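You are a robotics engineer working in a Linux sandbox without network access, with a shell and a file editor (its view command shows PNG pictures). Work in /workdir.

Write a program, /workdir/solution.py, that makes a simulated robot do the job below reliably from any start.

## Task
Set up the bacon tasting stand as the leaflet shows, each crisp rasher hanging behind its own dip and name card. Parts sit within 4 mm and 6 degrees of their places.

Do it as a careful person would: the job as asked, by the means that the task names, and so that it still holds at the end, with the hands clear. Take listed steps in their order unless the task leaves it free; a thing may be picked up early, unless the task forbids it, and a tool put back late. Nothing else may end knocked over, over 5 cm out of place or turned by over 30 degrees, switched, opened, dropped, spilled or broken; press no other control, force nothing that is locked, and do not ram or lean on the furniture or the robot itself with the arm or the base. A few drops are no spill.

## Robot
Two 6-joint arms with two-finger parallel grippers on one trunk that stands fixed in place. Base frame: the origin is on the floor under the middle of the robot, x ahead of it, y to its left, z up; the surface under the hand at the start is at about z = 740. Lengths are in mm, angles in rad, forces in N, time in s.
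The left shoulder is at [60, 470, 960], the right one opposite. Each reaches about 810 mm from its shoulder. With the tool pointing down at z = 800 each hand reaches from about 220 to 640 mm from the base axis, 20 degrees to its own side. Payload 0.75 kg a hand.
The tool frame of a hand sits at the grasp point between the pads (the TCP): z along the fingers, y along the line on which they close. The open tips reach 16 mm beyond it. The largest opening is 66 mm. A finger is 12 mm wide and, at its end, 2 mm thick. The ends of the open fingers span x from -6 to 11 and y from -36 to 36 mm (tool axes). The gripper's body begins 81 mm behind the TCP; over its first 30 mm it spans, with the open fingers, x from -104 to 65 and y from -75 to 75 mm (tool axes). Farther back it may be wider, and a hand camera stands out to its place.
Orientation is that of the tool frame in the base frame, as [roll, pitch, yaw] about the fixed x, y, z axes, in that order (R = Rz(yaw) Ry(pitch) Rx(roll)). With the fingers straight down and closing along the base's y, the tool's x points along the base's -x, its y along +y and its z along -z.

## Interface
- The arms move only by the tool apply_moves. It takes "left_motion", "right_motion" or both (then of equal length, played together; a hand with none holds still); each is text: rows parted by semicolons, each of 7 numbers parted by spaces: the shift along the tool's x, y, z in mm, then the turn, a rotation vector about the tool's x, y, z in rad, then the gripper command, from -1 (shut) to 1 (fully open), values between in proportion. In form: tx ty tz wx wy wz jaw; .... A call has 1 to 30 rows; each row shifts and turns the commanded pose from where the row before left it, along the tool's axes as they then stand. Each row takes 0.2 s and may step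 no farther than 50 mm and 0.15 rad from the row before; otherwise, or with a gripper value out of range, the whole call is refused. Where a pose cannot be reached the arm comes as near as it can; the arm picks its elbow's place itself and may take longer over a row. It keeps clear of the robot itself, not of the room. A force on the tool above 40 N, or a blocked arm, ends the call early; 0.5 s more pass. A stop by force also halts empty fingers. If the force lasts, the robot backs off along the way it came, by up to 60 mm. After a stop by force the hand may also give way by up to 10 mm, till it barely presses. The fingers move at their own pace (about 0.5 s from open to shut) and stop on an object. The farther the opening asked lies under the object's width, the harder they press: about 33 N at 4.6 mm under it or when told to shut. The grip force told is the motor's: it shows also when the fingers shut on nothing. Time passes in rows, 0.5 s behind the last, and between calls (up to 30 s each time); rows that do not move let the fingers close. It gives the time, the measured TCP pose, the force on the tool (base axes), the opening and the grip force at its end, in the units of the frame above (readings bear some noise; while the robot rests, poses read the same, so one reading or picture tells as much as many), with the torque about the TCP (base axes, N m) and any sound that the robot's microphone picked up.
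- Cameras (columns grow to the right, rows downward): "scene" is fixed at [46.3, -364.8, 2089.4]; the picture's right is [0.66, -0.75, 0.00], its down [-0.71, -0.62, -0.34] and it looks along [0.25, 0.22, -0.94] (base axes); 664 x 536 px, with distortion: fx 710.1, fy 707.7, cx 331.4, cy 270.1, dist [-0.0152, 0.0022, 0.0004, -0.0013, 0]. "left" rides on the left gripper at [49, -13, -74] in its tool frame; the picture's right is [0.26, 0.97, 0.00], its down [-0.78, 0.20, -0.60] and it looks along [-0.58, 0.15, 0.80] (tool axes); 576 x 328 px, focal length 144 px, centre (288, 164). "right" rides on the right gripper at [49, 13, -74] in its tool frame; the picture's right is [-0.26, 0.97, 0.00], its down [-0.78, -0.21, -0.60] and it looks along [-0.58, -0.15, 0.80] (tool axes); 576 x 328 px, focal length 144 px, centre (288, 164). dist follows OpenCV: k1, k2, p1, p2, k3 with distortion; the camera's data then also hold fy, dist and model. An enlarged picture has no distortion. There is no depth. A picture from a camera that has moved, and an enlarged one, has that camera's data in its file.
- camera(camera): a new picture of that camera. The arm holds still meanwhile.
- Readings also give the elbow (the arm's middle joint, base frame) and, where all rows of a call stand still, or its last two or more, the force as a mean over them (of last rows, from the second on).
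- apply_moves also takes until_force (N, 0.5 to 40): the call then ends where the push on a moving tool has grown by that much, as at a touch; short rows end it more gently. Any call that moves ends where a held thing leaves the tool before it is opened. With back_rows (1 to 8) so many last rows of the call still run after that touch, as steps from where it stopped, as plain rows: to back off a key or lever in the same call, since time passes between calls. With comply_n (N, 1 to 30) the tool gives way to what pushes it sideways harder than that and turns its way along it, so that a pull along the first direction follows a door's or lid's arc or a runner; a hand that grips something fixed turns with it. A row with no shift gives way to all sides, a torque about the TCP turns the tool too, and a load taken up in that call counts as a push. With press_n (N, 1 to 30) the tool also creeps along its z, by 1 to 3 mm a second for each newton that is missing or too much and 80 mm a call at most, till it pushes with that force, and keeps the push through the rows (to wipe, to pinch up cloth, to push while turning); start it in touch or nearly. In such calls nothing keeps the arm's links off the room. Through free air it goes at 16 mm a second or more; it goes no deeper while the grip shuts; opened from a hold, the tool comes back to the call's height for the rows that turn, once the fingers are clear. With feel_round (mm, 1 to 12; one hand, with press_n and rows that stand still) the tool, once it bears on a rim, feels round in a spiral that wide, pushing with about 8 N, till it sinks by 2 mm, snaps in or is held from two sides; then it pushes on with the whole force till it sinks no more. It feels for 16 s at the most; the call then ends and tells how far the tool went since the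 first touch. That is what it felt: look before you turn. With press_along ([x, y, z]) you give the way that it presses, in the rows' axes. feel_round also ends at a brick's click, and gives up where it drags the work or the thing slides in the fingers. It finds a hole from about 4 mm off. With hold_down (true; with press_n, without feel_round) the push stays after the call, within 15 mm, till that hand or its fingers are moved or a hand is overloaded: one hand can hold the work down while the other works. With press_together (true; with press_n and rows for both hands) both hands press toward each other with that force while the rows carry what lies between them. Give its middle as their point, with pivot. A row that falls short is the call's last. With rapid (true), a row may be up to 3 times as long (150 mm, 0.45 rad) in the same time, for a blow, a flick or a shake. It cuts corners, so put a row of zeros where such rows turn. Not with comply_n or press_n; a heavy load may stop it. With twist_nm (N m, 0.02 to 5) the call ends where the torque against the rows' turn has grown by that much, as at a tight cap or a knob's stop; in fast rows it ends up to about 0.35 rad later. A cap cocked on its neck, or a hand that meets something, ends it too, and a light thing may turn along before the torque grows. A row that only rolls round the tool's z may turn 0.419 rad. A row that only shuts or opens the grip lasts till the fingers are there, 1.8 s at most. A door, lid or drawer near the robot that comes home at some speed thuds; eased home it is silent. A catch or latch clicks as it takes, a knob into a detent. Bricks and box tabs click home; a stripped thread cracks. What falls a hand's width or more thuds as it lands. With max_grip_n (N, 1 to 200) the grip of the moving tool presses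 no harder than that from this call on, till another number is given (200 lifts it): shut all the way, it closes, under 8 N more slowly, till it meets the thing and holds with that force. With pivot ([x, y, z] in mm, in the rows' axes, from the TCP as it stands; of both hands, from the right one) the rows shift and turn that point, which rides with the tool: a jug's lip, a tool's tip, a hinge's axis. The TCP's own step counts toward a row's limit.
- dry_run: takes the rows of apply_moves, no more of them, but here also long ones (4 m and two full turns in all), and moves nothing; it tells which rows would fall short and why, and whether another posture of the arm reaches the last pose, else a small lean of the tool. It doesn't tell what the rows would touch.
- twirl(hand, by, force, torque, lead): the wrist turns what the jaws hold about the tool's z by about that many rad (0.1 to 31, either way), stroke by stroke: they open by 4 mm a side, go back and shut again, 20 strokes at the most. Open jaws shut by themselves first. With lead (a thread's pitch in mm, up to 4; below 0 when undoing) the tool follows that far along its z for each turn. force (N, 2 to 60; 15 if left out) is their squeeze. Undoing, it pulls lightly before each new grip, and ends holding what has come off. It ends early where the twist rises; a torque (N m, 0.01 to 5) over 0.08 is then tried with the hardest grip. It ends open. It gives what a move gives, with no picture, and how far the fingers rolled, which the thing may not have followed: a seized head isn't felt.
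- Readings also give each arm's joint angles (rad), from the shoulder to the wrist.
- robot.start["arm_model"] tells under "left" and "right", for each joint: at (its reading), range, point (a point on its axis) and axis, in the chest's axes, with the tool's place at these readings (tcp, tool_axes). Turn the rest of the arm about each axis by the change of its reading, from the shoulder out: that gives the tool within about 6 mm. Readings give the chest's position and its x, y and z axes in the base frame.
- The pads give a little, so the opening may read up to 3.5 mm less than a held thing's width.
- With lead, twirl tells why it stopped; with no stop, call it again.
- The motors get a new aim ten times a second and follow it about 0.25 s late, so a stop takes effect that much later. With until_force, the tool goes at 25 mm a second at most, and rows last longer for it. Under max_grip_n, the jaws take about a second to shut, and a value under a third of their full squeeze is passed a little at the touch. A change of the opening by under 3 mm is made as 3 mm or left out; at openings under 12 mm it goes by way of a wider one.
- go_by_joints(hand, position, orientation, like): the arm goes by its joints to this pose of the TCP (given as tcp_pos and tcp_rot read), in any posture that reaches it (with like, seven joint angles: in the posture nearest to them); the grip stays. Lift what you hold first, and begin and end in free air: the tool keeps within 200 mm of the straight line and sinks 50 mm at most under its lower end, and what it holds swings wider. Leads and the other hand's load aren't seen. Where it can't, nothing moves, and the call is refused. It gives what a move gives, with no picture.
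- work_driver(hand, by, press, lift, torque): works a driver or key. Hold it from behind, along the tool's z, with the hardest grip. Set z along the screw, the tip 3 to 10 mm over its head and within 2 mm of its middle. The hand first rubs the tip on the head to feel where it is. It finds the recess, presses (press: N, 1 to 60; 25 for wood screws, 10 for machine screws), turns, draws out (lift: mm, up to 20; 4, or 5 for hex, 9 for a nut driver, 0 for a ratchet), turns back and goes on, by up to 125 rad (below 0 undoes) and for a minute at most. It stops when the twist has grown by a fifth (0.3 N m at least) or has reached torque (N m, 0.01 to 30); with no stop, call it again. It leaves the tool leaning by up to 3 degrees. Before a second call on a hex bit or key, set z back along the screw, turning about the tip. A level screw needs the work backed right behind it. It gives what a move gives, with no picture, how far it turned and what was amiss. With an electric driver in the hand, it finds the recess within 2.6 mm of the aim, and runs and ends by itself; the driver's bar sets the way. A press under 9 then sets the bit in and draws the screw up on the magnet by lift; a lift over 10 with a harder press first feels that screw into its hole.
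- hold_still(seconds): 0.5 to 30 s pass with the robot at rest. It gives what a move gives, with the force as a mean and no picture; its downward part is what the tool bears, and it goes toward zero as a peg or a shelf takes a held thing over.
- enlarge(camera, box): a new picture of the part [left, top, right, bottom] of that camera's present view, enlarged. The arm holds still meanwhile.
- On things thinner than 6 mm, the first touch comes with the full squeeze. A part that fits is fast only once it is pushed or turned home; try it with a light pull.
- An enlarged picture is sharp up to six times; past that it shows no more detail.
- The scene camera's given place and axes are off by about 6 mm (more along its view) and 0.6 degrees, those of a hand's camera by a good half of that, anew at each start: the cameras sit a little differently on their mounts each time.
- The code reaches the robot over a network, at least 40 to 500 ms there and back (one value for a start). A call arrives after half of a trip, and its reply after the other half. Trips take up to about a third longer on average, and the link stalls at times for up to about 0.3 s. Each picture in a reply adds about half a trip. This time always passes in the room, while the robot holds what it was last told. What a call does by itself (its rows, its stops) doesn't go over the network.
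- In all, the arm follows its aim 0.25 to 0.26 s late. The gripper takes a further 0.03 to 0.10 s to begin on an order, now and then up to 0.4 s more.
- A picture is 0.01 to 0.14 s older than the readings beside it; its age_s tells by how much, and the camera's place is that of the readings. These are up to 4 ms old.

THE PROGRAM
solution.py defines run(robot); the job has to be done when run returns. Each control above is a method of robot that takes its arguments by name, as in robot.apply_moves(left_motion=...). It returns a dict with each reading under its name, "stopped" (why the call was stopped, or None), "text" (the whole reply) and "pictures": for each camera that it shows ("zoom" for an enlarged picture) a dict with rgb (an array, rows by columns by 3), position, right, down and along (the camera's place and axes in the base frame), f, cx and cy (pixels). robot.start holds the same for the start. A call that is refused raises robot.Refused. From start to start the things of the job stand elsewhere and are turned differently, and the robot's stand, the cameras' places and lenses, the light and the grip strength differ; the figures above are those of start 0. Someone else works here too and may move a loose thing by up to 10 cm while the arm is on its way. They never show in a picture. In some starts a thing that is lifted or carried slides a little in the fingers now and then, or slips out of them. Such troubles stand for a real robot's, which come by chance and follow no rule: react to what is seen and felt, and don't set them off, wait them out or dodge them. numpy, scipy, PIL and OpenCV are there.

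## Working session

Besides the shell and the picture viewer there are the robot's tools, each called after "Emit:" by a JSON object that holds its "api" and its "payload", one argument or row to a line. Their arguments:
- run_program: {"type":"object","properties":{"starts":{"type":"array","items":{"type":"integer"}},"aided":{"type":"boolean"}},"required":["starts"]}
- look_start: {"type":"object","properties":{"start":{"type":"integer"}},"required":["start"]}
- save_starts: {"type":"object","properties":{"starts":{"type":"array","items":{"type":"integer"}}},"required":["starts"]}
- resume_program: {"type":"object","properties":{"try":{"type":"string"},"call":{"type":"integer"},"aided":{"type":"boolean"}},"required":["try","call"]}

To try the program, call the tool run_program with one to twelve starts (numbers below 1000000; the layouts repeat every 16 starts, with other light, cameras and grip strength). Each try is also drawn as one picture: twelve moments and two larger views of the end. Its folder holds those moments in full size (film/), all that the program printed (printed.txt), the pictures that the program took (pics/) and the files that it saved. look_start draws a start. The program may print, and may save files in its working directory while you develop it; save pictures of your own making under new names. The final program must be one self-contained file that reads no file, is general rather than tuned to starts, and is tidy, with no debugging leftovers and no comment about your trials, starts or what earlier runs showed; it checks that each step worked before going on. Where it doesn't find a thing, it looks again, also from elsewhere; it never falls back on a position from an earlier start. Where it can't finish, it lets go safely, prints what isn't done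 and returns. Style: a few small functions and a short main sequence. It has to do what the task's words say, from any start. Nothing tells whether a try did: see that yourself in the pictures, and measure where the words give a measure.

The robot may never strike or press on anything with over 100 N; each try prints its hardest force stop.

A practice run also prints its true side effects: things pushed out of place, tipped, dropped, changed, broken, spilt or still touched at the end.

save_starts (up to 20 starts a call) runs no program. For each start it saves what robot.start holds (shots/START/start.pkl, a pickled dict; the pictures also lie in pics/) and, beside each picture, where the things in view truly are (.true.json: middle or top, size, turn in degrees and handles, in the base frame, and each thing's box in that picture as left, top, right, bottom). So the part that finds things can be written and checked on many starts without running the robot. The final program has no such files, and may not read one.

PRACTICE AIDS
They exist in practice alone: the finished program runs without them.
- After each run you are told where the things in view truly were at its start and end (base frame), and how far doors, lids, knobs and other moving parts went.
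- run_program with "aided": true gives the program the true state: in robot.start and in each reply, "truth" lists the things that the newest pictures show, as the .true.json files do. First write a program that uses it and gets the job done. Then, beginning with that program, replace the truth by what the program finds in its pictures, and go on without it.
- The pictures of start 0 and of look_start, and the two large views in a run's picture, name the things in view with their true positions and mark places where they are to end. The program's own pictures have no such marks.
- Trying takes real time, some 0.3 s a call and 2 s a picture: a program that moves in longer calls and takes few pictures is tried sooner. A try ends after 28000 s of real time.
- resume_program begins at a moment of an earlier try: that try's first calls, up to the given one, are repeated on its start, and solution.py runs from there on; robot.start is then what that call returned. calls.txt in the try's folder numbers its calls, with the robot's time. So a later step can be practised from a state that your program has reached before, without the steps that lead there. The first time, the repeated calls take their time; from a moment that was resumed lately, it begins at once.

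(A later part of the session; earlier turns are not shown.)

```bash
cd /workdir; wc -l src/*; cat src/h_work.py
```

```text
  110 src/a_base.py
  289 src/b_things.py
  159 src/c_vision.py
  176 src/d_arm.py
  178 src/e_world.py
  180 src/f_travel.py
  126 src/g_plan.py
  253 src/h_work.py
 1471 total


# ---------------------------------------------------------------- looking closely

def close_views(world, arm, part, *poses):
    """The hand camera's whole view, and an enlarged one of the part's lower end at these poses."""
    corners = part.kind.corners[part.kind.corners[:, 2] < 50]
    points = np.vstack([carry(T, corners) + shift for T in poses for shift in np.vstack([np.eye(3), -np.eye(3)]) * 12])
    return [world.look(arm), world.look(arm, points)]


def refit(world, views, thing, near):
    """Renews a thing's pose, best at the point near; it counts as in its seat unless it plainly is not. Tells whether it was seen."""
    home = thing.home
    about = pose(home[:3, :3], near)
    found = fit(views, thing, home, thing.slack, 3, home if thing.support else about)
    if found.share < 0.8:
        if not thing.support:
            other = fit(views, thing, nearby(views[0], thing.kind, home, 12), RESTING, 3, about)
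        elif thing.kind.strays:
            other = best_of(fit(views, thing, home @ stray, thing.slack, 3) for stray in thing.kind.strays)
        else:
            other = best_of(fit(views, thing, home @ at(z=z), (3, 3, 2, 3, 3, 2), 5) for z in (0, 4))
        if other.share > (found.share if thing.slack is RESTING else max(found.share + 0.1, 0.7)):
            found, thing.seat = other, thing.seat if thing.support else levelled(other.T)
    seen = found.share > thing.kind.proof
    world.shift(thing, found.T if seen else home)
    return seen


def confirm(world, views, thing, near):
    """Refits a thing and what bears it; what is not there is lost."""
    if thing.support:
        confirm(world, views, thing.support, near)
    if not refit(world, views, thing, near):
        thing.lost = True
        raise Trouble('%s is not where it was' % thing)


def inspect(world, arm, part, thing):
    """Confirms a thing in close views of a part."""
    confirm(world, close_views(world, arm, part, part.T), thing, part.T[:3, 3])


def check_hold(arm, views):
    """Finds how the part lies in the fingers: as it was taken, unless it has plainly slid."""
    part, about = arm.load, arm.tool @ at(*TIP)
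    extent, tips = norm(carry(inv(about) @ part.T, part.kind.corners), axis=1).max(), (inv(part.T) @ about)[2, 3]

    def slid(drop, play):
        return fit(views, part, part.T @ at(z=-drop), (.6, play / extent / DEG, .5, play, .5, play), 2 + play, about)
    by_the_pin = part.kind is POST and arm.gap < 9
    found = slid(by_the_pin * (SHOULDER + 2 - tips), 1.1)
    if found.share < 0.8 and not by_the_pin:
        other = best_of(slid(drop, 4.5) for drop in np.arange(0, max(part.kind.top - tips, 1), 7))
        found = other if other.share > max(found.share + 0.12, 0.75) else found
    part.T, arm.held = found.T, inv(arm.tool) @ found.T


def seems_there(views, part):
    """Renews a part's pose from afar; a rasher may hang anywhere near its seat on the rail."""
    found = best_of(fit(views, part, part.home @ at(x), part.slack, 2) for x in spread(9 * (part.kind is RASHER), 3))
    seen = found.share > {POST: 0.16, RASHER: 0.4}.get(part.kind, 0.62)
    part.T = found.T if seen else part.home
    return seen


def review(world, parts, within):
    """Looks the parts over with the scene camera; gives those that seem not to be in their places.
    The rail is held by its pins, so a small shift of it is the camera's error at that height."""
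    stand_back(world)
    views = [world.zoom(carry(world.stand.home, half * [1, 1, 5])) for half in STAND_HALVES]
    world.shift(world.stand, fit(views, world.stand, world.stand.home, (.02, .02, .5, 2, 2, .2), 4).T)
    unseen = [part for part in parts if part.known and any(in_view(view, part) for view in views) and not seems_there(views, part)]
    error = world.offset(world.rail)[:3, 3]
    for part in parts if norm(error) < 2.5 else []:
        part.T = at(*-world.stand.T[:3, :3] @ error * (part.kind in ALOFT)) @ part.T
    return [part for part in parts if part in unseen or not world.is_placed(part, within)]


# ---------------------------------------------------------------- taking and putting

def lookout(world, stance, part):
    stance.arm.opening = 66
    return beside(world, stance.arm, hover(stance, part, part.kind.lookout), part.kind.asides[0])


def grasp(part, stance):
    """Closes the fingers on a part where it was last seen, which sets it upright; gives the stance for that pose."""
    arm, kind, expected = stance.arm, part.kind, stance.place
    arm.origin = stance
    stance = replace(stance, support=None, seat=levelled(part.T, part.T[2, 3]))
    if norm((stance.place - expected)[:3, 3]) > 15 or arm.strain(stance.tool) > 0.05:
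        raise Trouble('%s has moved' % part)
    arm.opening = kind.opening
    arm.move(hover(stance, part))
    arm.move(stance.tool)
    arm.settle(stance.tool, 1.5)
    offset = untwist(inv(stance.tool) @ arm.tool) * [0, 1, 0, 1, 0, 1]
    arm.grip(0, kind.force)
    if not 0.4 * kind.width < arm.gap < kind.width + 4:
        raise Trouble('the fingers did not close on %s' % part)
    arm.load, arm.held, part.support = part, inv(stance.grasp @ twist(offset)), None
    return stance


def release(world, stance):
    arm, part = stance.arm, stance.arm.load
    arm.move(arm.tool, learn=False)
    arm.load = None
    world.rest(part, stance.support, stance.seat)
    arm.grip(part.kind.opening)
    arm.move(hover(stance, part))


def take(part, stance):
    stance.arm.move(grasp(part, stance).above(part.kind.lift), 6)


def insert(world, stance, nudge):
    """Aims the held part at its seat, a nudge beside it, and leads it in; tells whether it went in."""
    arm, part = stance.arm, stance.arm.load
    views = close_views(world, arm, part, part.T, stance.place)
    if part.kind is not RAIL:
        check_hold(arm, views)
    if stance.support:
        confirm(world, views, stance.support, stance.place[:3, 3])
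    stance.grasp, aside = inv(arm.held), at(*nudge * arm.tool[:2, 0] / norm(arm.tool[:2, 0]))
    top, mouth, *inside = [aside @ T for T in [stance.above(part.kind.lift)] + stance.entry(part.kind.depth)]
    arm.follow(path([arm.tool, raised(arm, arm.tool, top[2, 3]), top, mouth], 7))
    arm.settle(mouth, 0.9, arm.held[:3, 3])
    arm.follow(path([arm.tool] + inside, 2.5), learn=False)
    if arm.miss(inside[-1], arm.held[:3, 3])[2] > 5.7:
        return False
    if part.kind.depth:
        arm.move(aside @ stance.above(-2.5), 4, learn=False)
    _, across, height = arm.miss(stance.tool, arm.held[:3, 3]) @ stance.place[:3, :3]
    return height < 5.7 and (abs(across) < 2.8 or not stance.corner)


def put(world, part, stance):
    arm, kind = stance.arm, part.kind
    stance.grasp = inv(arm.held)
    for nudge in (0, 1.5, -1.5, 0, 3, -3):
        travel(world, arm, beside(world, arm, stance.above(kind.lift), kind.asides[1], stance.support if kind is POST else None))
        if insert(world, stance, nudge):
            return release(world, stance)
        arm.move(stance.above(kind.lift), 6)
    raise Trouble('%s does not go into its seat' % part)


def adjust(world, part, stance):
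    """Sets a part straight without taking it from its seat."""
    arm = stance.arm
    grasp(part, stance)
    if part.kind in ALOFT:
        stance.grasp = inv(arm.held)
        arm.move(stance.above(1.5), 4)
        arm.settle(stance.above(1.5), 0.7, arm.held[:3, 3])
    release(world, stance)


def bring(world, part):
    """Brings a part to its place, by way of a resting place where one hand cannot."""
    for _ in range(4):
        if not part.known:
            raise Trouble('%s is not in sight' % part)
        source, target = Planner(world, part).first_leg()
        askew = part.kind in ALOFT and world.is_seated(part) and not world.is_placed(part, 2)
        travel(world, source.arm, lookout(world, source, part))
        inspect(world, source.arm, part, world.stand if askew else part)
        if world.is_placed(part) and not askew:
            return
        if world.is_seated(part):
            adjust(world, part, source)
            target = source
        else:
            take(part, source)
            put(world, part, target)
        target.arm.move(lookout(world, target, part))
        inspect(world, target.arm, part, part)
        if world.is_placed(part):
            return
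    if not world.is_seated(part):
        raise Trouble('%s does not stay in its place' % part)


def let_go(world):
    """Frees the hands; what one holds goes back where it came from, or is set down there as well as may be."""
    for arm in world.arms:
        part = arm.load
        if part:
            try:
                if not all(thing.known for thing in world.fixtures):
                    look_round(world, world.fixtures)
                put(world, part, arm.origin)
            except Trouble as trouble:
                print(trouble)
        if arm.load:
            travel(world, arm, arm.origin.above(part.kind.lift))
            arm.move(arm.origin.above(part.kind.depth / 2), 4, learn=False)
            release(world, arm.origin)
            part.lost = True
        if arm.opening == 0:
            arm.grip(min(arm.gap + 20, 66))


# ---------------------------------------------------------------- the job

def place_all(world, parts):
    """Sees to each part in turn; one that gives trouble waits till the others are done."""
    queue = list(parts)
    for _ in range(len(parts) + 6):
        part = queue.pop(0)
        try:
            bring(world, part)
        except Trouble as trouble:
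            print(trouble)
            queue.append(part)
            let_go(world)
            look_round(world, world.things)
            if not any(part.known for part in queue):
                break
        if not queue:
            return
    raise Trouble('gave up on ' + ', '.join(map(str, queue)))


def do_step(world, step):
    """Places a step's parts, the farthest first, and then sets right whatever of the work so far seems amiss."""
    place_all(world, sorted(step, key=lambda part: -norm(world.offset(part)[:2, 3])))
    for within in (2.4, 2.8, 3.2):
        amiss = review(world, world.parts[:world.parts.index(step[-1]) + 1], within)
        if not amiss:
            return
        place_all(world, amiss)
    stand_back(world)


def run(robot):
    world = World(robot)
    try:
        survey(world, clear_view(world), world.things)
        if not world.stand.known:
            raise Trouble('the stand is not in sight')
        calibrate(world)
        look_round(world, world.things)
        for step in world.steps:
            do_step(world, step)
    except Trouble as trouble:
        print(trouble)
    undone = [str(part) for part in world.parts if not world.is_placed(part, 4)]
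    print('not done: ' + ', '.join(undone) if undone else 'the stand is set up')
```

```bash
cd /workdir/dev; cat seg.sh; ./seg.sh 030_start10 780 1100 | cut -c1-220
```

```text
#!/bin/bash
# seg.sh run from to [pattern to drop]
awk -v a=$2 -v b=$3 '$1+0>=a && $1+0<=b' /workdir/runs/$1/dev.txt | grep -Ev "${4:-zzzz}" | sed 's/the //g; s/est-true/e-t/; s/  */ /g; s/\[ /[/g' | cut -c1-190
 786.7 #361 move z 804 miss [0.4 -1.8 3.7] [-0.3 -0.2 0.2] strain -0.19
 786.7 #361 insert True 0 (array([0.4, -1.8, 1.2]), 'gap', 1.1)
 788.3 #362 move z 808 miss [-0.2 0.1 0.3] [-0. 0. 0.] strain -0.19
 792.0 #364 move z 841 miss [0.3 -2. 2.1] [-0.3 -0.2 0.1] strain -0.23
 794.0 #365 move z 841 miss [0.2 -1.9 1. ] [-0.2 -0.1 0.1] strain -0.31
 794.0 #367 fit stand 0.61 [0.3 0. -0. ] [0.2 0.1 0.1]
 794.0 #367 fit stand 0.43 [-1.2 -1.3 -0.2] [0.4 -1.2 0.8]
 794.0 #367 fit pepper card 0.86 [-0.6 0.1 -1. ] [1.3 0.3 0.4]
 794.0 #367 inspect pepper card v036_inspect_pepper_card e-t [0.6 0.4 -1. ] yaw 0.6 tilt 0 off [-0.6 0.1 -1. ] lean 1.4
 800.6 #370 fit card holder 0.76 [-0.1 1.8 0.3] [-0.3 -0. 0.1]
 800.6 #370 fit maple card 0.89 [0.1 -0.2 0.1] [0.3 -0.1 -0.2]
 800.6 #370 inspect maple card v037_inspect_maple_card e-t [1.9 -2.3 0.4] yaw -0.4 tilt 0 off [-122.5 186.9 -10.4] lean 0.1
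 800.6 #370 TAKE maple card left corner 0 tilt 15 lean 0 slope 0.0 cost 2.6 at [598.8 176.6 752.3] on card holder cpu 111
 803.0 #371 move z 832 miss [0.7 -1.1 4.1] [-0.3 -0.3 0.2] strain -0.17
 805.2 #372 move z 799 miss [-0.5 -0.2 0.3] [0.1 0.2 -0.1] strain -0.06
 809.0 #374 move z 823 miss [0.5 -0.5 1.5] [-0.2 -0.3 0.1] strain -0.09
 809.0 #374 PUT maple card left corner -28 tilt 15 lean 0 slope 0.0 cost 0.8 at [416.9 46.9 762.1] on stand
 814.3 #377 fit maple card 0.95 [-0.9 0.1 -0.2] [-0. 0. 0.1]
 814.3 #377 hold gap 1.1 e-t [1.2 -1.3 0.4] yaw -0.1 tilt 0
 814.3 #377 fit stand 0.88 [0.3 -0.1 -0.1] [0.3 0. 0.1]
 814.3 #377 aim e-t [1.5 -1.4 0.1] yaw 0.2 tilt 0 v038_aim_maple_card
 822.9 #380 move z 806 miss [-0. -0.9 3.1] [-0.1 -0.1 -0.1] strain -0.43
 822.9 #380 insert True 0 (array([-0. , -0.9, 0.6]), 'gap', 1.1)
 824.5 #381 move z 809 miss [0. 0.3 -0. ] [-0.1 -0.2 0.1] strain -0.44
 828.0 #383 move z 841 miss [-1.8 1.3 -0.2] [0.2 0. -0.3] strain -0.49
 830.0 #384 move z 841 miss [-0.4 -0.2 -1.7] [0.2 0.1 -0.1] strain -0.55
 830.0 #386 fit stand 0.68 [0.3 -0.3 0.2] [0.1 -0. 0. ]
 830.0 #386 fit stand 0.68 [1.6 2.1 0.2] [0.1 -0. 1.1]
 830.0 #386 fit maple card 0.78 [-0.6 0.4 -0.4] [-0.1 0.3 0.1]
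 830.0 #386 inspect maple card v039_inspect_maple_card e-t [1.2 -1.6 -0.1] yaw 0.2 tilt 0 off [-0.6 0.4 -0.4] lean 0.3
 844.0 #390 fit stand 0.97 [-0.1 -0. 0.1] [0. -0. 0.]
 844.0 #390 fit maple cup 0.93 [-0.6 0.4 0.2] [0.1 0. -0. ]
 844.0 #390 fit pepper cup 0.96 [-0.5 0.6 0.1] [0.1 0.1 -0. ]
 844.0 #390 fit chilli cup 0.95 [0.9 0.9 0.2] [0.1 -0.1 -0. ]
 844.0 #390 fit herb cup 0.93 [0.4 -0.2 0.2] [0.2 -0.1 -0. ]
 844.0 #390 fit maple card 0.77 [-0.3 -0.2 -0. ] [-0.3 0.1 0.2]
 844.0 #390 fit pepper card 0.88 [1.5 -0.2 0.2] [-0.9 -0.5 0.1]
 844.0 #390 fit chilli card 0.88 [0.8 -0.4 0. ] [-0.7 -0.4 -0.4]
 844.0 #390 fit herb card 0.82 [0.1 0.1 0.1] [-0.6 0.1 -0.2]
 844.0 #390 REVIEW v040_review amiss [] stand [-0.1 -0. 0.1] 
 854.0 #394 fit post block 0.96 [-0.6 0.3 0.1] [-0.2 -0.2 0.1]
 854.0 #394 fit second post 0.65 [0.1 -0. -0.1] [0.1 0. 0. ]
 854.0 #394 fit second post 0.64 [2.5 2.7 -0.8] [1.2 -1. 0. ]
 854.0 #394 inspect second post v041_inspect_second_post e-t [1.2 -1.9 0.5] yaw 0.0 tilt 0 off [-483.8 -164.5 -4. ] lean 0.1
 854.0 #394 TAKE second post left corner 0 tilt 10 lean 0 slope 0.0 cost 0.0 at [363.3 241.2 744.1] on post block cpu 113
 855.9 #395 move z 951 miss [-0.4 -0.7 0.2] [-0.1 -0. -0.1] strain -0.75
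 858.9 #396 move z 860 miss [0.9 -0.7 0.4] [-0. -0. -0.1] strain -0.45
 863.7 #398 move z 903 miss [0. 0.1 -0.3] [0. -0.1 0. ] strain -0.59
 863.7 #398 PUT second post left corner 0 tilt 10 lean 0 slope 0.0 cost 0.1 at [533.2 99.6 748. ] on stand
 869.9 #401 fit second post 0.80 [-1.4 0.2 0.3] [0.5 -0.5 -0.1]
 869.9 #401 hold gap 13.0 e-t [2.1 -2.8 -0.3] yaw 0.0 tilt 1
 869.9 #401 fit stand 0.87 [0. -0.1 0.1] [0.2 -0. 0. ]
 869.9 #401 aim e-t [1.4 -1.3 -0. ] yaw 0.1 tilt 0 v042_aim_second_post
 874.8 #403 move z 897 miss [0.2 0.2 -3.8] [0.1 -0. 0. ] strain -0.27
 876.4 #404 move z 897 miss [-1.5 1.2 -1.2] [0.3 0.3 0. ] strain -0.27
 878.0 #405 move z 897 miss [-2. 0.7 1.7] [0.1 0.2 -0.2] strain -0.27
 879.6 #406 move z 897 miss [0.6 -0.9 1.7] [-0.1 -0.1 0. ] strain -0.27
 884.8 #408 move z 862 miss [-0.9 -0.4 2.5] [-0. -0.1 -0.1] strain -0.29
 884.8 #408 insert True 0 (array([-0.9, -0.4, -0. ]), 'gap', 13.0)
 886.4 #409 move z 865 miss [-0.2 0.2 0.3] [0. 0. 0.] strain -0.30
 891.0 #411 move z 955 miss [0.2 -0.1 5.1] [-0.4 -0.5 0.1] strain -0.23
 892.6 #412 move z 955 miss [-0.8 1.2 1.8] [0.1 0. 0.1] strain -0.23
 892.6 #414 fit stand 0.88 [-0. -0. -0.1] [0.1 0. 0. ]
 892.6 #414 fit second post 0.60 [-0.1 0.1 -0.2] [0. 0.2 0. ]
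 892.6 #414 fit second post 0.58 [-0.9 -0.8 -1.4] [-0.5 0.7 0. ]
 892.6 #414 inspect second post v043_inspect_second_post e-t [1.2 -1.7 0.2] yaw 0.0 tilt 0 off [-336.1 0.1 -0.2] lean 0.2
 921.7 #421 fit stand 0.00 [0. -0. 0.] [0. 0. -0.]
 921.7 #421 fit stand 0.00 [0. 0. 0.] [0. 0. -0.]
 921.7 #421 inspect second post v044_inspect_second_post e-t [1.3 -1.7 0.3] yaw 0.0 tilt 0 off [-336.1 0.1 -0.2] lean 0.2
 921.7 #421 PRINT stand is not where it was
 938.3 #428 SURVEY v045_survey lost [] 
 938.3 #428 PRINT no hand can bring first post to its place
 938.3 #432 SURVEY v046_survey lost [] 
 968.2 #437 fit stand 0.00 [0. 0. 0.] [0. 0. 0.]
 968.2 #437 fit stand 0.00 [0. 0. 0.] [0. 0. -0.]
 968.2 #437 inspect second post v047_inspect_second_post e-t [1.4 -1.6 0.3] yaw 0.0 tilt 0 off [-336.1 0.1 -0.2] lean 0.2
 968.2 #437 PRINT stand is not where it was
 984.8 #444 SURVEY v048_survey lost [] 
 984.8 #444 PRINT no hand can bring first post to its place
 984.8 #448 SURVEY v049_survey lost [] 
1016.5 #453 fit stand 0.00 [0. 0. 0.] [0. 0. -0.]
1016.5 #453 fit stand 0.00 [0. 0. 0.] [0. 0. -0.]
1016.5 #453 inspect second post v050_inspect_second_post e-t [1.4 -1.6 0.3] yaw 0.0 tilt 0 off [-336.1 0.1 -0.2] lean 0.2
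1016.5 #453 PRINT stand is not where it was
1033.2 #460 SURVEY v051_survey lost [] 
1033.2 #460 PRINT no hand can bring first post to its place
1033.2 #464 SURVEY v052_survey lost [] 
1063.5 #469 fit stand 0.00 [0. 0. 0.] [0. 0. 0.]
1063.5 #469 fit stand 0.00 [-0. 0. 0.] [0. 0. -0.]
1063.5 #469 inspect second post v053_inspect_second_post e-t [1.4 -1.6 0.3] yaw 0.0 tilt 0 off [-336.1 0.1 -0.2] lean 0.2
1063.5 #469 PRINT stand is not where it was
1080.2 #476 SURVEY v054_survey lost [] 
1080.2 #476 PRINT no hand can bring first post to its place
1080.2 #480 SURVEY v055_survey lost [] 
1080.2 #480 PRINT gave up on second post, first post
1080.2 #480 PRINT not done: first post, second post, rail, maple rasher, pepper rasher, chilli rasher, herb rasher
1080.2 #480 END cpu 170
```

```bash
cd /workdir; cat src/g_plan.py src/e_world.py
```

```text
# ---------------------------------------------------------------- planning

@dataclass
class Stance:
    """How an arm stands to a seat when it takes a part from it or puts one in."""
    arm: Arm
    support: Thing               # None for the table
    seat: np.ndarray             # on the support
    posture: np.ndarray          # the part's turn and lean in the seat
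    grasp: np.ndarray            # the tool's pose on the part
    way: np.ndarray              # the direction in which the part comes out
    corner: float                # the x of the corner that goes in first, or 0
    cost: float = 0

    @property
    def place(self):
        return self.support.T @ self.seat if self.support else self.seat

    @property
    def tool(self):
        return self.place @ self.posture @ self.grasp

    def above(self, height):
        """The tool's pose at this height on the way out."""
        return at(*self.way * height / self.way[2]) @ self.tool

    def entry(self, depth):
        """The tool's poses that lead the part in, from over the mouth. Corner first, it slides up to its end stop and is then laid level."""
        if not self.corner:
            return [self.above(depth + 4), self.above(max(depth - 9, 0))]
        pivot, side = self.place @ self.posture @ at(self.corner), np.sign(self.corner)
        return [pivot @ pose(ry(side * pitch * DEG), (side * slide, 0, height)) @ inv(pivot) @ self.tool
                for slide, height, pitch in ((-4.5, depth + 4, 9), (-4.5, 1.5, 9), (3.5, 1.5, 9), (2.5, 1, 0))]


def hover(stance, part, extra=0):
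    """The pose above the grasp at which the open fingers are clear of the part."""
    return raised(stance.arm, stance.tool, stance.place[2, 3] + part.kind.top + 20 + extra - TIP[2] * stance.tool[2, 2])


def clearance(stance, part, obstacles, neighbours):
    """The least room for the open hand on its way to the seat, and for the part on its way out."""
    T, bodies = stance.tool, stance.arm.bodies
    way_in = [T] + line(T, hover(stance, part), 40)
    room = min(Bodies(bodies(U, 66 if U is way_in[-1] else part.kind.opening)).gap(obstacles) for U in way_in)
    way_out = [stance.above(part.kind.lift / 2), stance.above(part.kind.lift), stance.entry(part.kind.depth)[1]]
    for U in way_out if room > 0 else ():
        room = min(room, Bodies(bodies(U, part.kind.width)).gap(obstacles), Bodies(part.bodies(U @ inv(stance.grasp))).gap(neighbours))
    return room


def stances(arm, kind, support, seat, grasp, putting):
    """All stances within the arm's reach for one grasp, the easiest first."""
    (x, z, tilt), found = grasp, []
    G, pivot = at(x, 0, z) @ pose(ry(-tilt * DEG) @ DOWN) @ at(*-TIP), at(0, 0, min(z, 0) if putting else z)
    corners = {kind.corner * putting, -kind.corner * putting}
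    for yaw, lean, slope, corner in grid(np.arange(0, 360, kind.period or 15) * DEG, kind.leans[putting], kind.slopes, corners):
        stance = Stance(arm, support, seat, at(yaw=yaw) @ pivot @ twist([lean * DEG, 0, 0, 0, 0, 0]) @ inv(pivot), G, None, corner)
        stance.way = (stance.place @ stance.posture)[:3, :3] @ [slope, 0, 1]
        T = stance.tool
        strain = max(map(arm.strain, [T, stance.above(kind.lift)] + stance.entry(kind.depth)[:2 * bool(corner)]))
        if strain < 0:
            stance.cost = abs(tilt - kind.grasps[0][2]) / 30 + abs(lean) / 3 - 3 * slope + abs(arm.polar(T)[3]) / 2 + 8 * max(strain + .25, 0)
            found.append(stance)
    return sorted(found, key=lambda stance: stance.cost)


class Planner:
    """Finds the legs, each a (take, put) of stances, that bring a part to a seat."""

    def __init__(self, world, part):
        self.world, self.part, self.obstacles, self.known = world, part, world.obstacles(part), {}

    def stance(self, arm, seat, grasp, putting):
        key = arm, seat[0], seat[1].tobytes(), grasp, putting
            best, neighbours = None, None
            for stance in stances(arm, self.part.kind, *seat, grasp, putting):
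                if best and stance.cost > best.cost:
                    break
                neighbours = neighbours or self.world.neighbours(self.part, seat[0])
                room = clearance(stance, self.part, self.obstacles, neighbours)
                stance.cost += max(6 - room, 0) / 4
                if room > 1.2 and not (best and best.cost < stance.cost):
                    best = stance
            self.known[key] = best

    def leg(self, source, target):
        """The cheapest (cost, take, put) from one seat to another."""
        legs = [(np.inf, None, None)]
        for arm, grasp in itertools.product(self.world.arms, self.part.kind.grasps):
            take = self.stance(arm, source, grasp, False)
            put = take and self.stance(arm, target, grasp, True)
            if put:
                legs.append((2 + take.cost + put.cost, take, put))
        return min(legs, key=lambda leg: leg[0])

    def stations(self):
        """Seats where the part may rest while the other hand comes, the most central first."""
        world, kind = self.world, self.part.kind
        spare = {CUP: [(None, at(x, y, TABLE)) for x, y in grid(np.arange(260, 560, 30), spread(150, 30))]
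                 + [(world.stand, at(x, 50, BOARD)) for x in spread(120, 30)],
                 RAIL: [(None, at(x, y, TABLE, np.pi / 2)) for x, y in grid(np.arange(220, 400, 30), spread(100, 50))],
                 RASHER: [(world.stand, at(x, SOCKET_Y, HANGING_Z)) for x in spread(130, 20)]}.get(kind, [])
        found = []
        for support, seat in spare + world.free_seats(kind):
            T = support.T @ seat if support else seat
            if T[0, 3] > world.front() + 20 and Bodies(self.part.bodies(T)).gap(world.neighbours(self.part, support)) > 10:
                found.append((max(norm(T[:2, 3] - arm.shoulder[:2]) for arm in world.arms), support, seat))
        return [(support, seat) for _, support, seat in sorted(found, key=lambda station: station[0])[:12]]

    def first_leg(self):
        part = self.part
        source, target = (part.support, part.seat), (self.world.stand, part.goal)
        best = self.leg(source, target)
        for station in self.stations() if best[0] > 7 else []:
            onward = self.leg(station, target)[0]
            if onward < best[0]:
                cost, take, put = self.leg(source, station)
                best = min(best, (cost + onward, take, put), key=lambda leg: leg[0])
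        if best[1] is None:
            raise Trouble('no hand can bring %s to its place' % part)
        return best[1:]


# ---------------------------------------------------------------- the table and what is on it

TABLE_TOP = [('table', np.eye(4), box((100, -1200, 0), (1400, 1200, TABLE)))]
TRUNK = [('trunk', np.eye(4), box((-120, -600, 780), (181, 600, 843)))]
RAIL_Z = SOCKET_Z + SHOULDER
HANGING_Z, ALOFT = RAIL_Z + 14, (RAIL, RASHER)


class World:
    def __init__(self, robot):
        self.robot, self.arms = robot, [Arm(robot, 'left'), Arm(robot, 'right')]
        self.scene_lens = robot.start['pictures']['scene']
        self.scene_pose = matrix_of(self.scene_lens)
        self.fixtures = [Thing(kind) for kind in (STAND, LEAFLET, HOLDER, BLOCK, RACK)]
        self.stand, self.leaflet, holder, block, rack = self.fixtures
        self.rail = Thing(RAIL, goal=at(0, SOCKET_Y, RAIL_Z))
        cups, cards, rashers = ([Thing(kind, flavour, at(x, y, z)) for flavour, x in COLUMNS.items()] for kind, y, z in
                                ((CUP, WELL_Y, WELL_Z), (CARD, SLOT_Y, BOARD), (RASHER, SOCKET_Y, HANGING_Z)))
        self.posts = posts = [Thing(POST, label, at(x, SOCKET_Y, SOCKET_Z)) for label, x in zip(('first', 'second'), SOCKETS)]
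        self.steps = [cups, cards, posts, [self.rail], rashers]
        self.joined = {RAIL: posts + rashers, RASHER: [self.rail]}
        self.parts = sum(self.steps, [])
        self.things = self.fixtures + self.parts
        self.stores = {CARD: [(holder, at(0, y, 12)) for y in HOLDER_SLOTS], POST: [(block, at(x, 0, 4)) for x in (-27, 27)],
                       RASHER: [(rack, at(x, 0, 116)) for x in (-93, -31, 31, 93)]}
        for step in (cards, posts, rashers):
            for part, seat in zip(step, self.stores[step[0].kind]):
                self.rest(part, *seat)
                part.lost = step is not posts

    def bodies(self, *but):
        return TRUNK + [body for thing in self.things if thing.known and thing not in but for body in thing.bodies()]

    def obstacles(self, *but):
        return Bodies(self.bodies(*but) + TABLE_TOP)

    def front(self):
        """How near the robot the table surely reaches, going by what stands on it."""
        standing = [thing for thing in self.things if thing.known and not thing.support]
        return min((carry(thing.T, thing.kind.corners)[:, 0].min() for thing in standing), default=0)

    def neighbours(self, part, support):
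        """What a part must keep clear of as it leaves a seat on this support."""
        return Bodies(self.bodies(part, support, *self.joined.get(part.kind, [])))

    def riders(self, thing):
        """The parts that a thing bears, each with its pose on it."""
        return [(part, inv(thing.T) @ part.T) for part in self.parts if part.support is thing]

    def shift(self, thing, T):
        """Gives a thing a new pose; what it bears goes along."""
        for part, seat in self.riders(thing):
            self.shift(part, T @ seat)
        thing.T = T

    def rest(self, thing, support, seat):
        """Notes that a thing is in this seat."""
        thing.support, thing.seat, thing.lost = support, seat if support else levelled(seat), False
        self.shift(thing, thing.home)

    def free_seats(self, kind):
        """The places that are made for this kind of part and hold none, each as (support, seat)."""
        ready = kind is not RASHER or self.is_placed(self.rail)
        parts = [part for part in self.parts if part.kind is kind]
        seats = [(self.stand, part.goal) for part in parts if ready] + self.stores.get(kind, [])
        seats += [(part.support, part.seat) for part in parts if part.lost and part.support is self.stand]
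        return [(support, seat) for support, seat in seats if support.known and not any(
            part.known and norm((part.T - support.T @ seat)[:3, 3]) < 20 for part in parts)]

    def offset(self, part):
        """The part's pose as seen from its place."""
        return inv(self.stand.T @ part.goal) @ part.T

    def is_seated(self, part):
        """Whether a part is in its place on the stand, even if it leans or hangs somewhat askew."""
        off = self.offset(part)
        square = lean_of(off) < 10 * DEG and (not part.kind.period or abs(np.sin(yaw_of(off))) < 5 * DEG)
        near = norm(off[:2, 3]) < (10 if part.kind in ALOFT else 3.5) and abs(off[2, 3]) < 3
        return part.known and part.support is self.stand and square and near

    def is_placed(self, part, within=np.inf):
        off = self.offset(part)
        return self.is_seated(part) and lean_of(off) < 4.5 * DEG and (part.kind not in ALOFT or norm(off[:2, 3]) < within)

    def look(self, arm, points=None):
        picture = arm.snap(points)
        return View(picture, arm.tool @ arm.mount, fingers(arm.tool, arm.gap), self.bodies())

    def zoom(self, points):
        """The scene camera's view, enlarged about the points."""
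        return View(enlarge(self.robot, 'scene', View(self.scene_lens, self.scene_pose), points), self.scene_pose, bodies=self.bodies())

    def overview(self):
        """The scene camera's view, put together from four enlarged quarters."""
        height, width = self.scene_lens['rgb'].shape[:2]
        rgb, first = np.zeros((2 * height, 2 * width, 3), np.uint8), None
        for x, y in grid((0, width), (0, height)).astype(int).tolist():
            tile = self.robot.enlarge(camera='scene', box=[x // 2, y // 2, (x + width) // 2, (y + height) // 2])['pictures']['zoom']
            first = first or tile
            s = first['f'] / tile['f']
            shift = [first[c] - .5 - s * (tile[c] - .5) - corner for c, corner in (('cx', x), ('cy', y))]
            rgb[y:y + height, x:x + width] = cv2.warpAffine(tile['rgb'], np.c_[s * np.eye(2), shift], (width, height),
                                                            flags=cv2.INTER_CUBIC, borderMode=cv2.BORDER_REPLICATE)
        return View(dict(first, rgb=rgb), self.scene_pose, bodies=self.bodies())


def discord(view, thing, T):
    """How far the colour at pose T is from that of the thing's flavour."""
    return norm(view.tint(thing, T) - thing.kind.palette[thing.label]) if thing.kind.palette else 0.0


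def in_view(view, thing):
    return len(view.edges(thing, thing.home)) > 0.4 * len(thing.kind.seen_from(view.T[:3, 3], thing.home))


def recheck(world, view, thing):
    """Renews the pose of a thing on the table if its place is in view; it is lost if it is not there."""
    if in_view(view, thing):
        found = fit([view], thing, thing.home, RESTING, 4)
        if found.share > 0.5 and norm((found.T - thing.home)[:2, 3]) < 6 and discord(view, thing, found.T) < 0.35:
            world.rest(thing, None, found.T)
        else:
            thing.lost = True


def appraise(world, view, thing, T):
    """Fits a thing on the table and then what it bears; the share is for them all."""
    riders = world.riders(thing)
    view.bodies = Bodies(view.hands + world.bodies() + [body for part, seat in riders for body in part.bodies(T @ seat)])
    found = fit([view], thing, T, RESTING, 4)
    borne = [fit([view], Thing(part.kind), found.T @ seat, ASTRAY, 3).share for part, seat in riders]
    return replace(found, share=(2 * found.share + np.mean(borne or found.share)) / 3)


def candidates(world, view, first, count):
    """Where a thing like this one may be, as (fit, support, seat): in a seat for it, on the table or, if a cup, on the board."""
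    kind, loose = first.kind, []
    seated = [(fit([view], Thing(kind), support.T @ seat, ASTRAY, 3), support, seat) for support, seat in world.free_seats(kind)]
    surfaces = [(None, TABLE, (190, 850), (-720, 500))] * bool(kind.sketch) + [(world.stand, BOARD, (-150, 150), (-90, 90))] * (kind is CUP)
    for support, level, *spans in surfaces:
        frame = support.T if support else np.eye(4)
        for T in scan(view, kind.sketched(world.riders(first)), frame @ at(z=level), spans, Bodies(world.bodies()), count):
            found = appraise(world, view, first, nearby(view, kind.sketched(), T, 5 * kind.sketch[0]))
            loose.append((found, support, levelled(inv(frame) @ found.T, level)))
    return seated + sorted(loose, key=lambda candidate: -candidate[0].share)


def unlikeness(view, thing, found, support, seat):
    """How badly a candidate suits a thing, by its edges, its colour and its support; 9 if not at all."""
    if thing.kind is CARD:
        found = fit([view], thing, support.T @ seat, ASTRAY, 3)
    off = discord(view, thing, found.T)
    return off - 0.6 * found.share + 0.1 * (support is not thing.support) if off < 0.35 else 9


def spot(world, view, things):
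    """Looks in a view for lost things of one kind."""
    view.bodies, kind, finds = Bodies(view.hands + world.bodies()), things[0].kind, []
    for found, *place in candidates(world, view, things[0], 6 + 2 * len(things)):
        if found.share > (kind.proof + 0.07 if kind.sketch else 0.35) and all(norm((found.T - find[0].T)[:2, 3]) > 20 for find in finds):
            finds.append((found, *place))
    costs = np.array([[unlikeness(view, thing, *find) for find in finds] for thing in things])
    for i, j in zip(*linear_sum_assignment(np.minimum(costs, 0.2))):
        if costs[i, j] < 0.2:
            world.rest(things[i], *finds[j][1:])


def survey(world, view, things):
    """Checks that what stood on the table is still there, and looks for what is lost."""
    for thing in things:
        if thing.known and not thing.support:
            recheck(world, view, thing)
    for kind in dict.fromkeys(thing.kind for thing in things):
        wanted = [thing for thing in things if thing.kind is kind and thing.lost]
        if wanted:
            spot(world, view, wanted)
```

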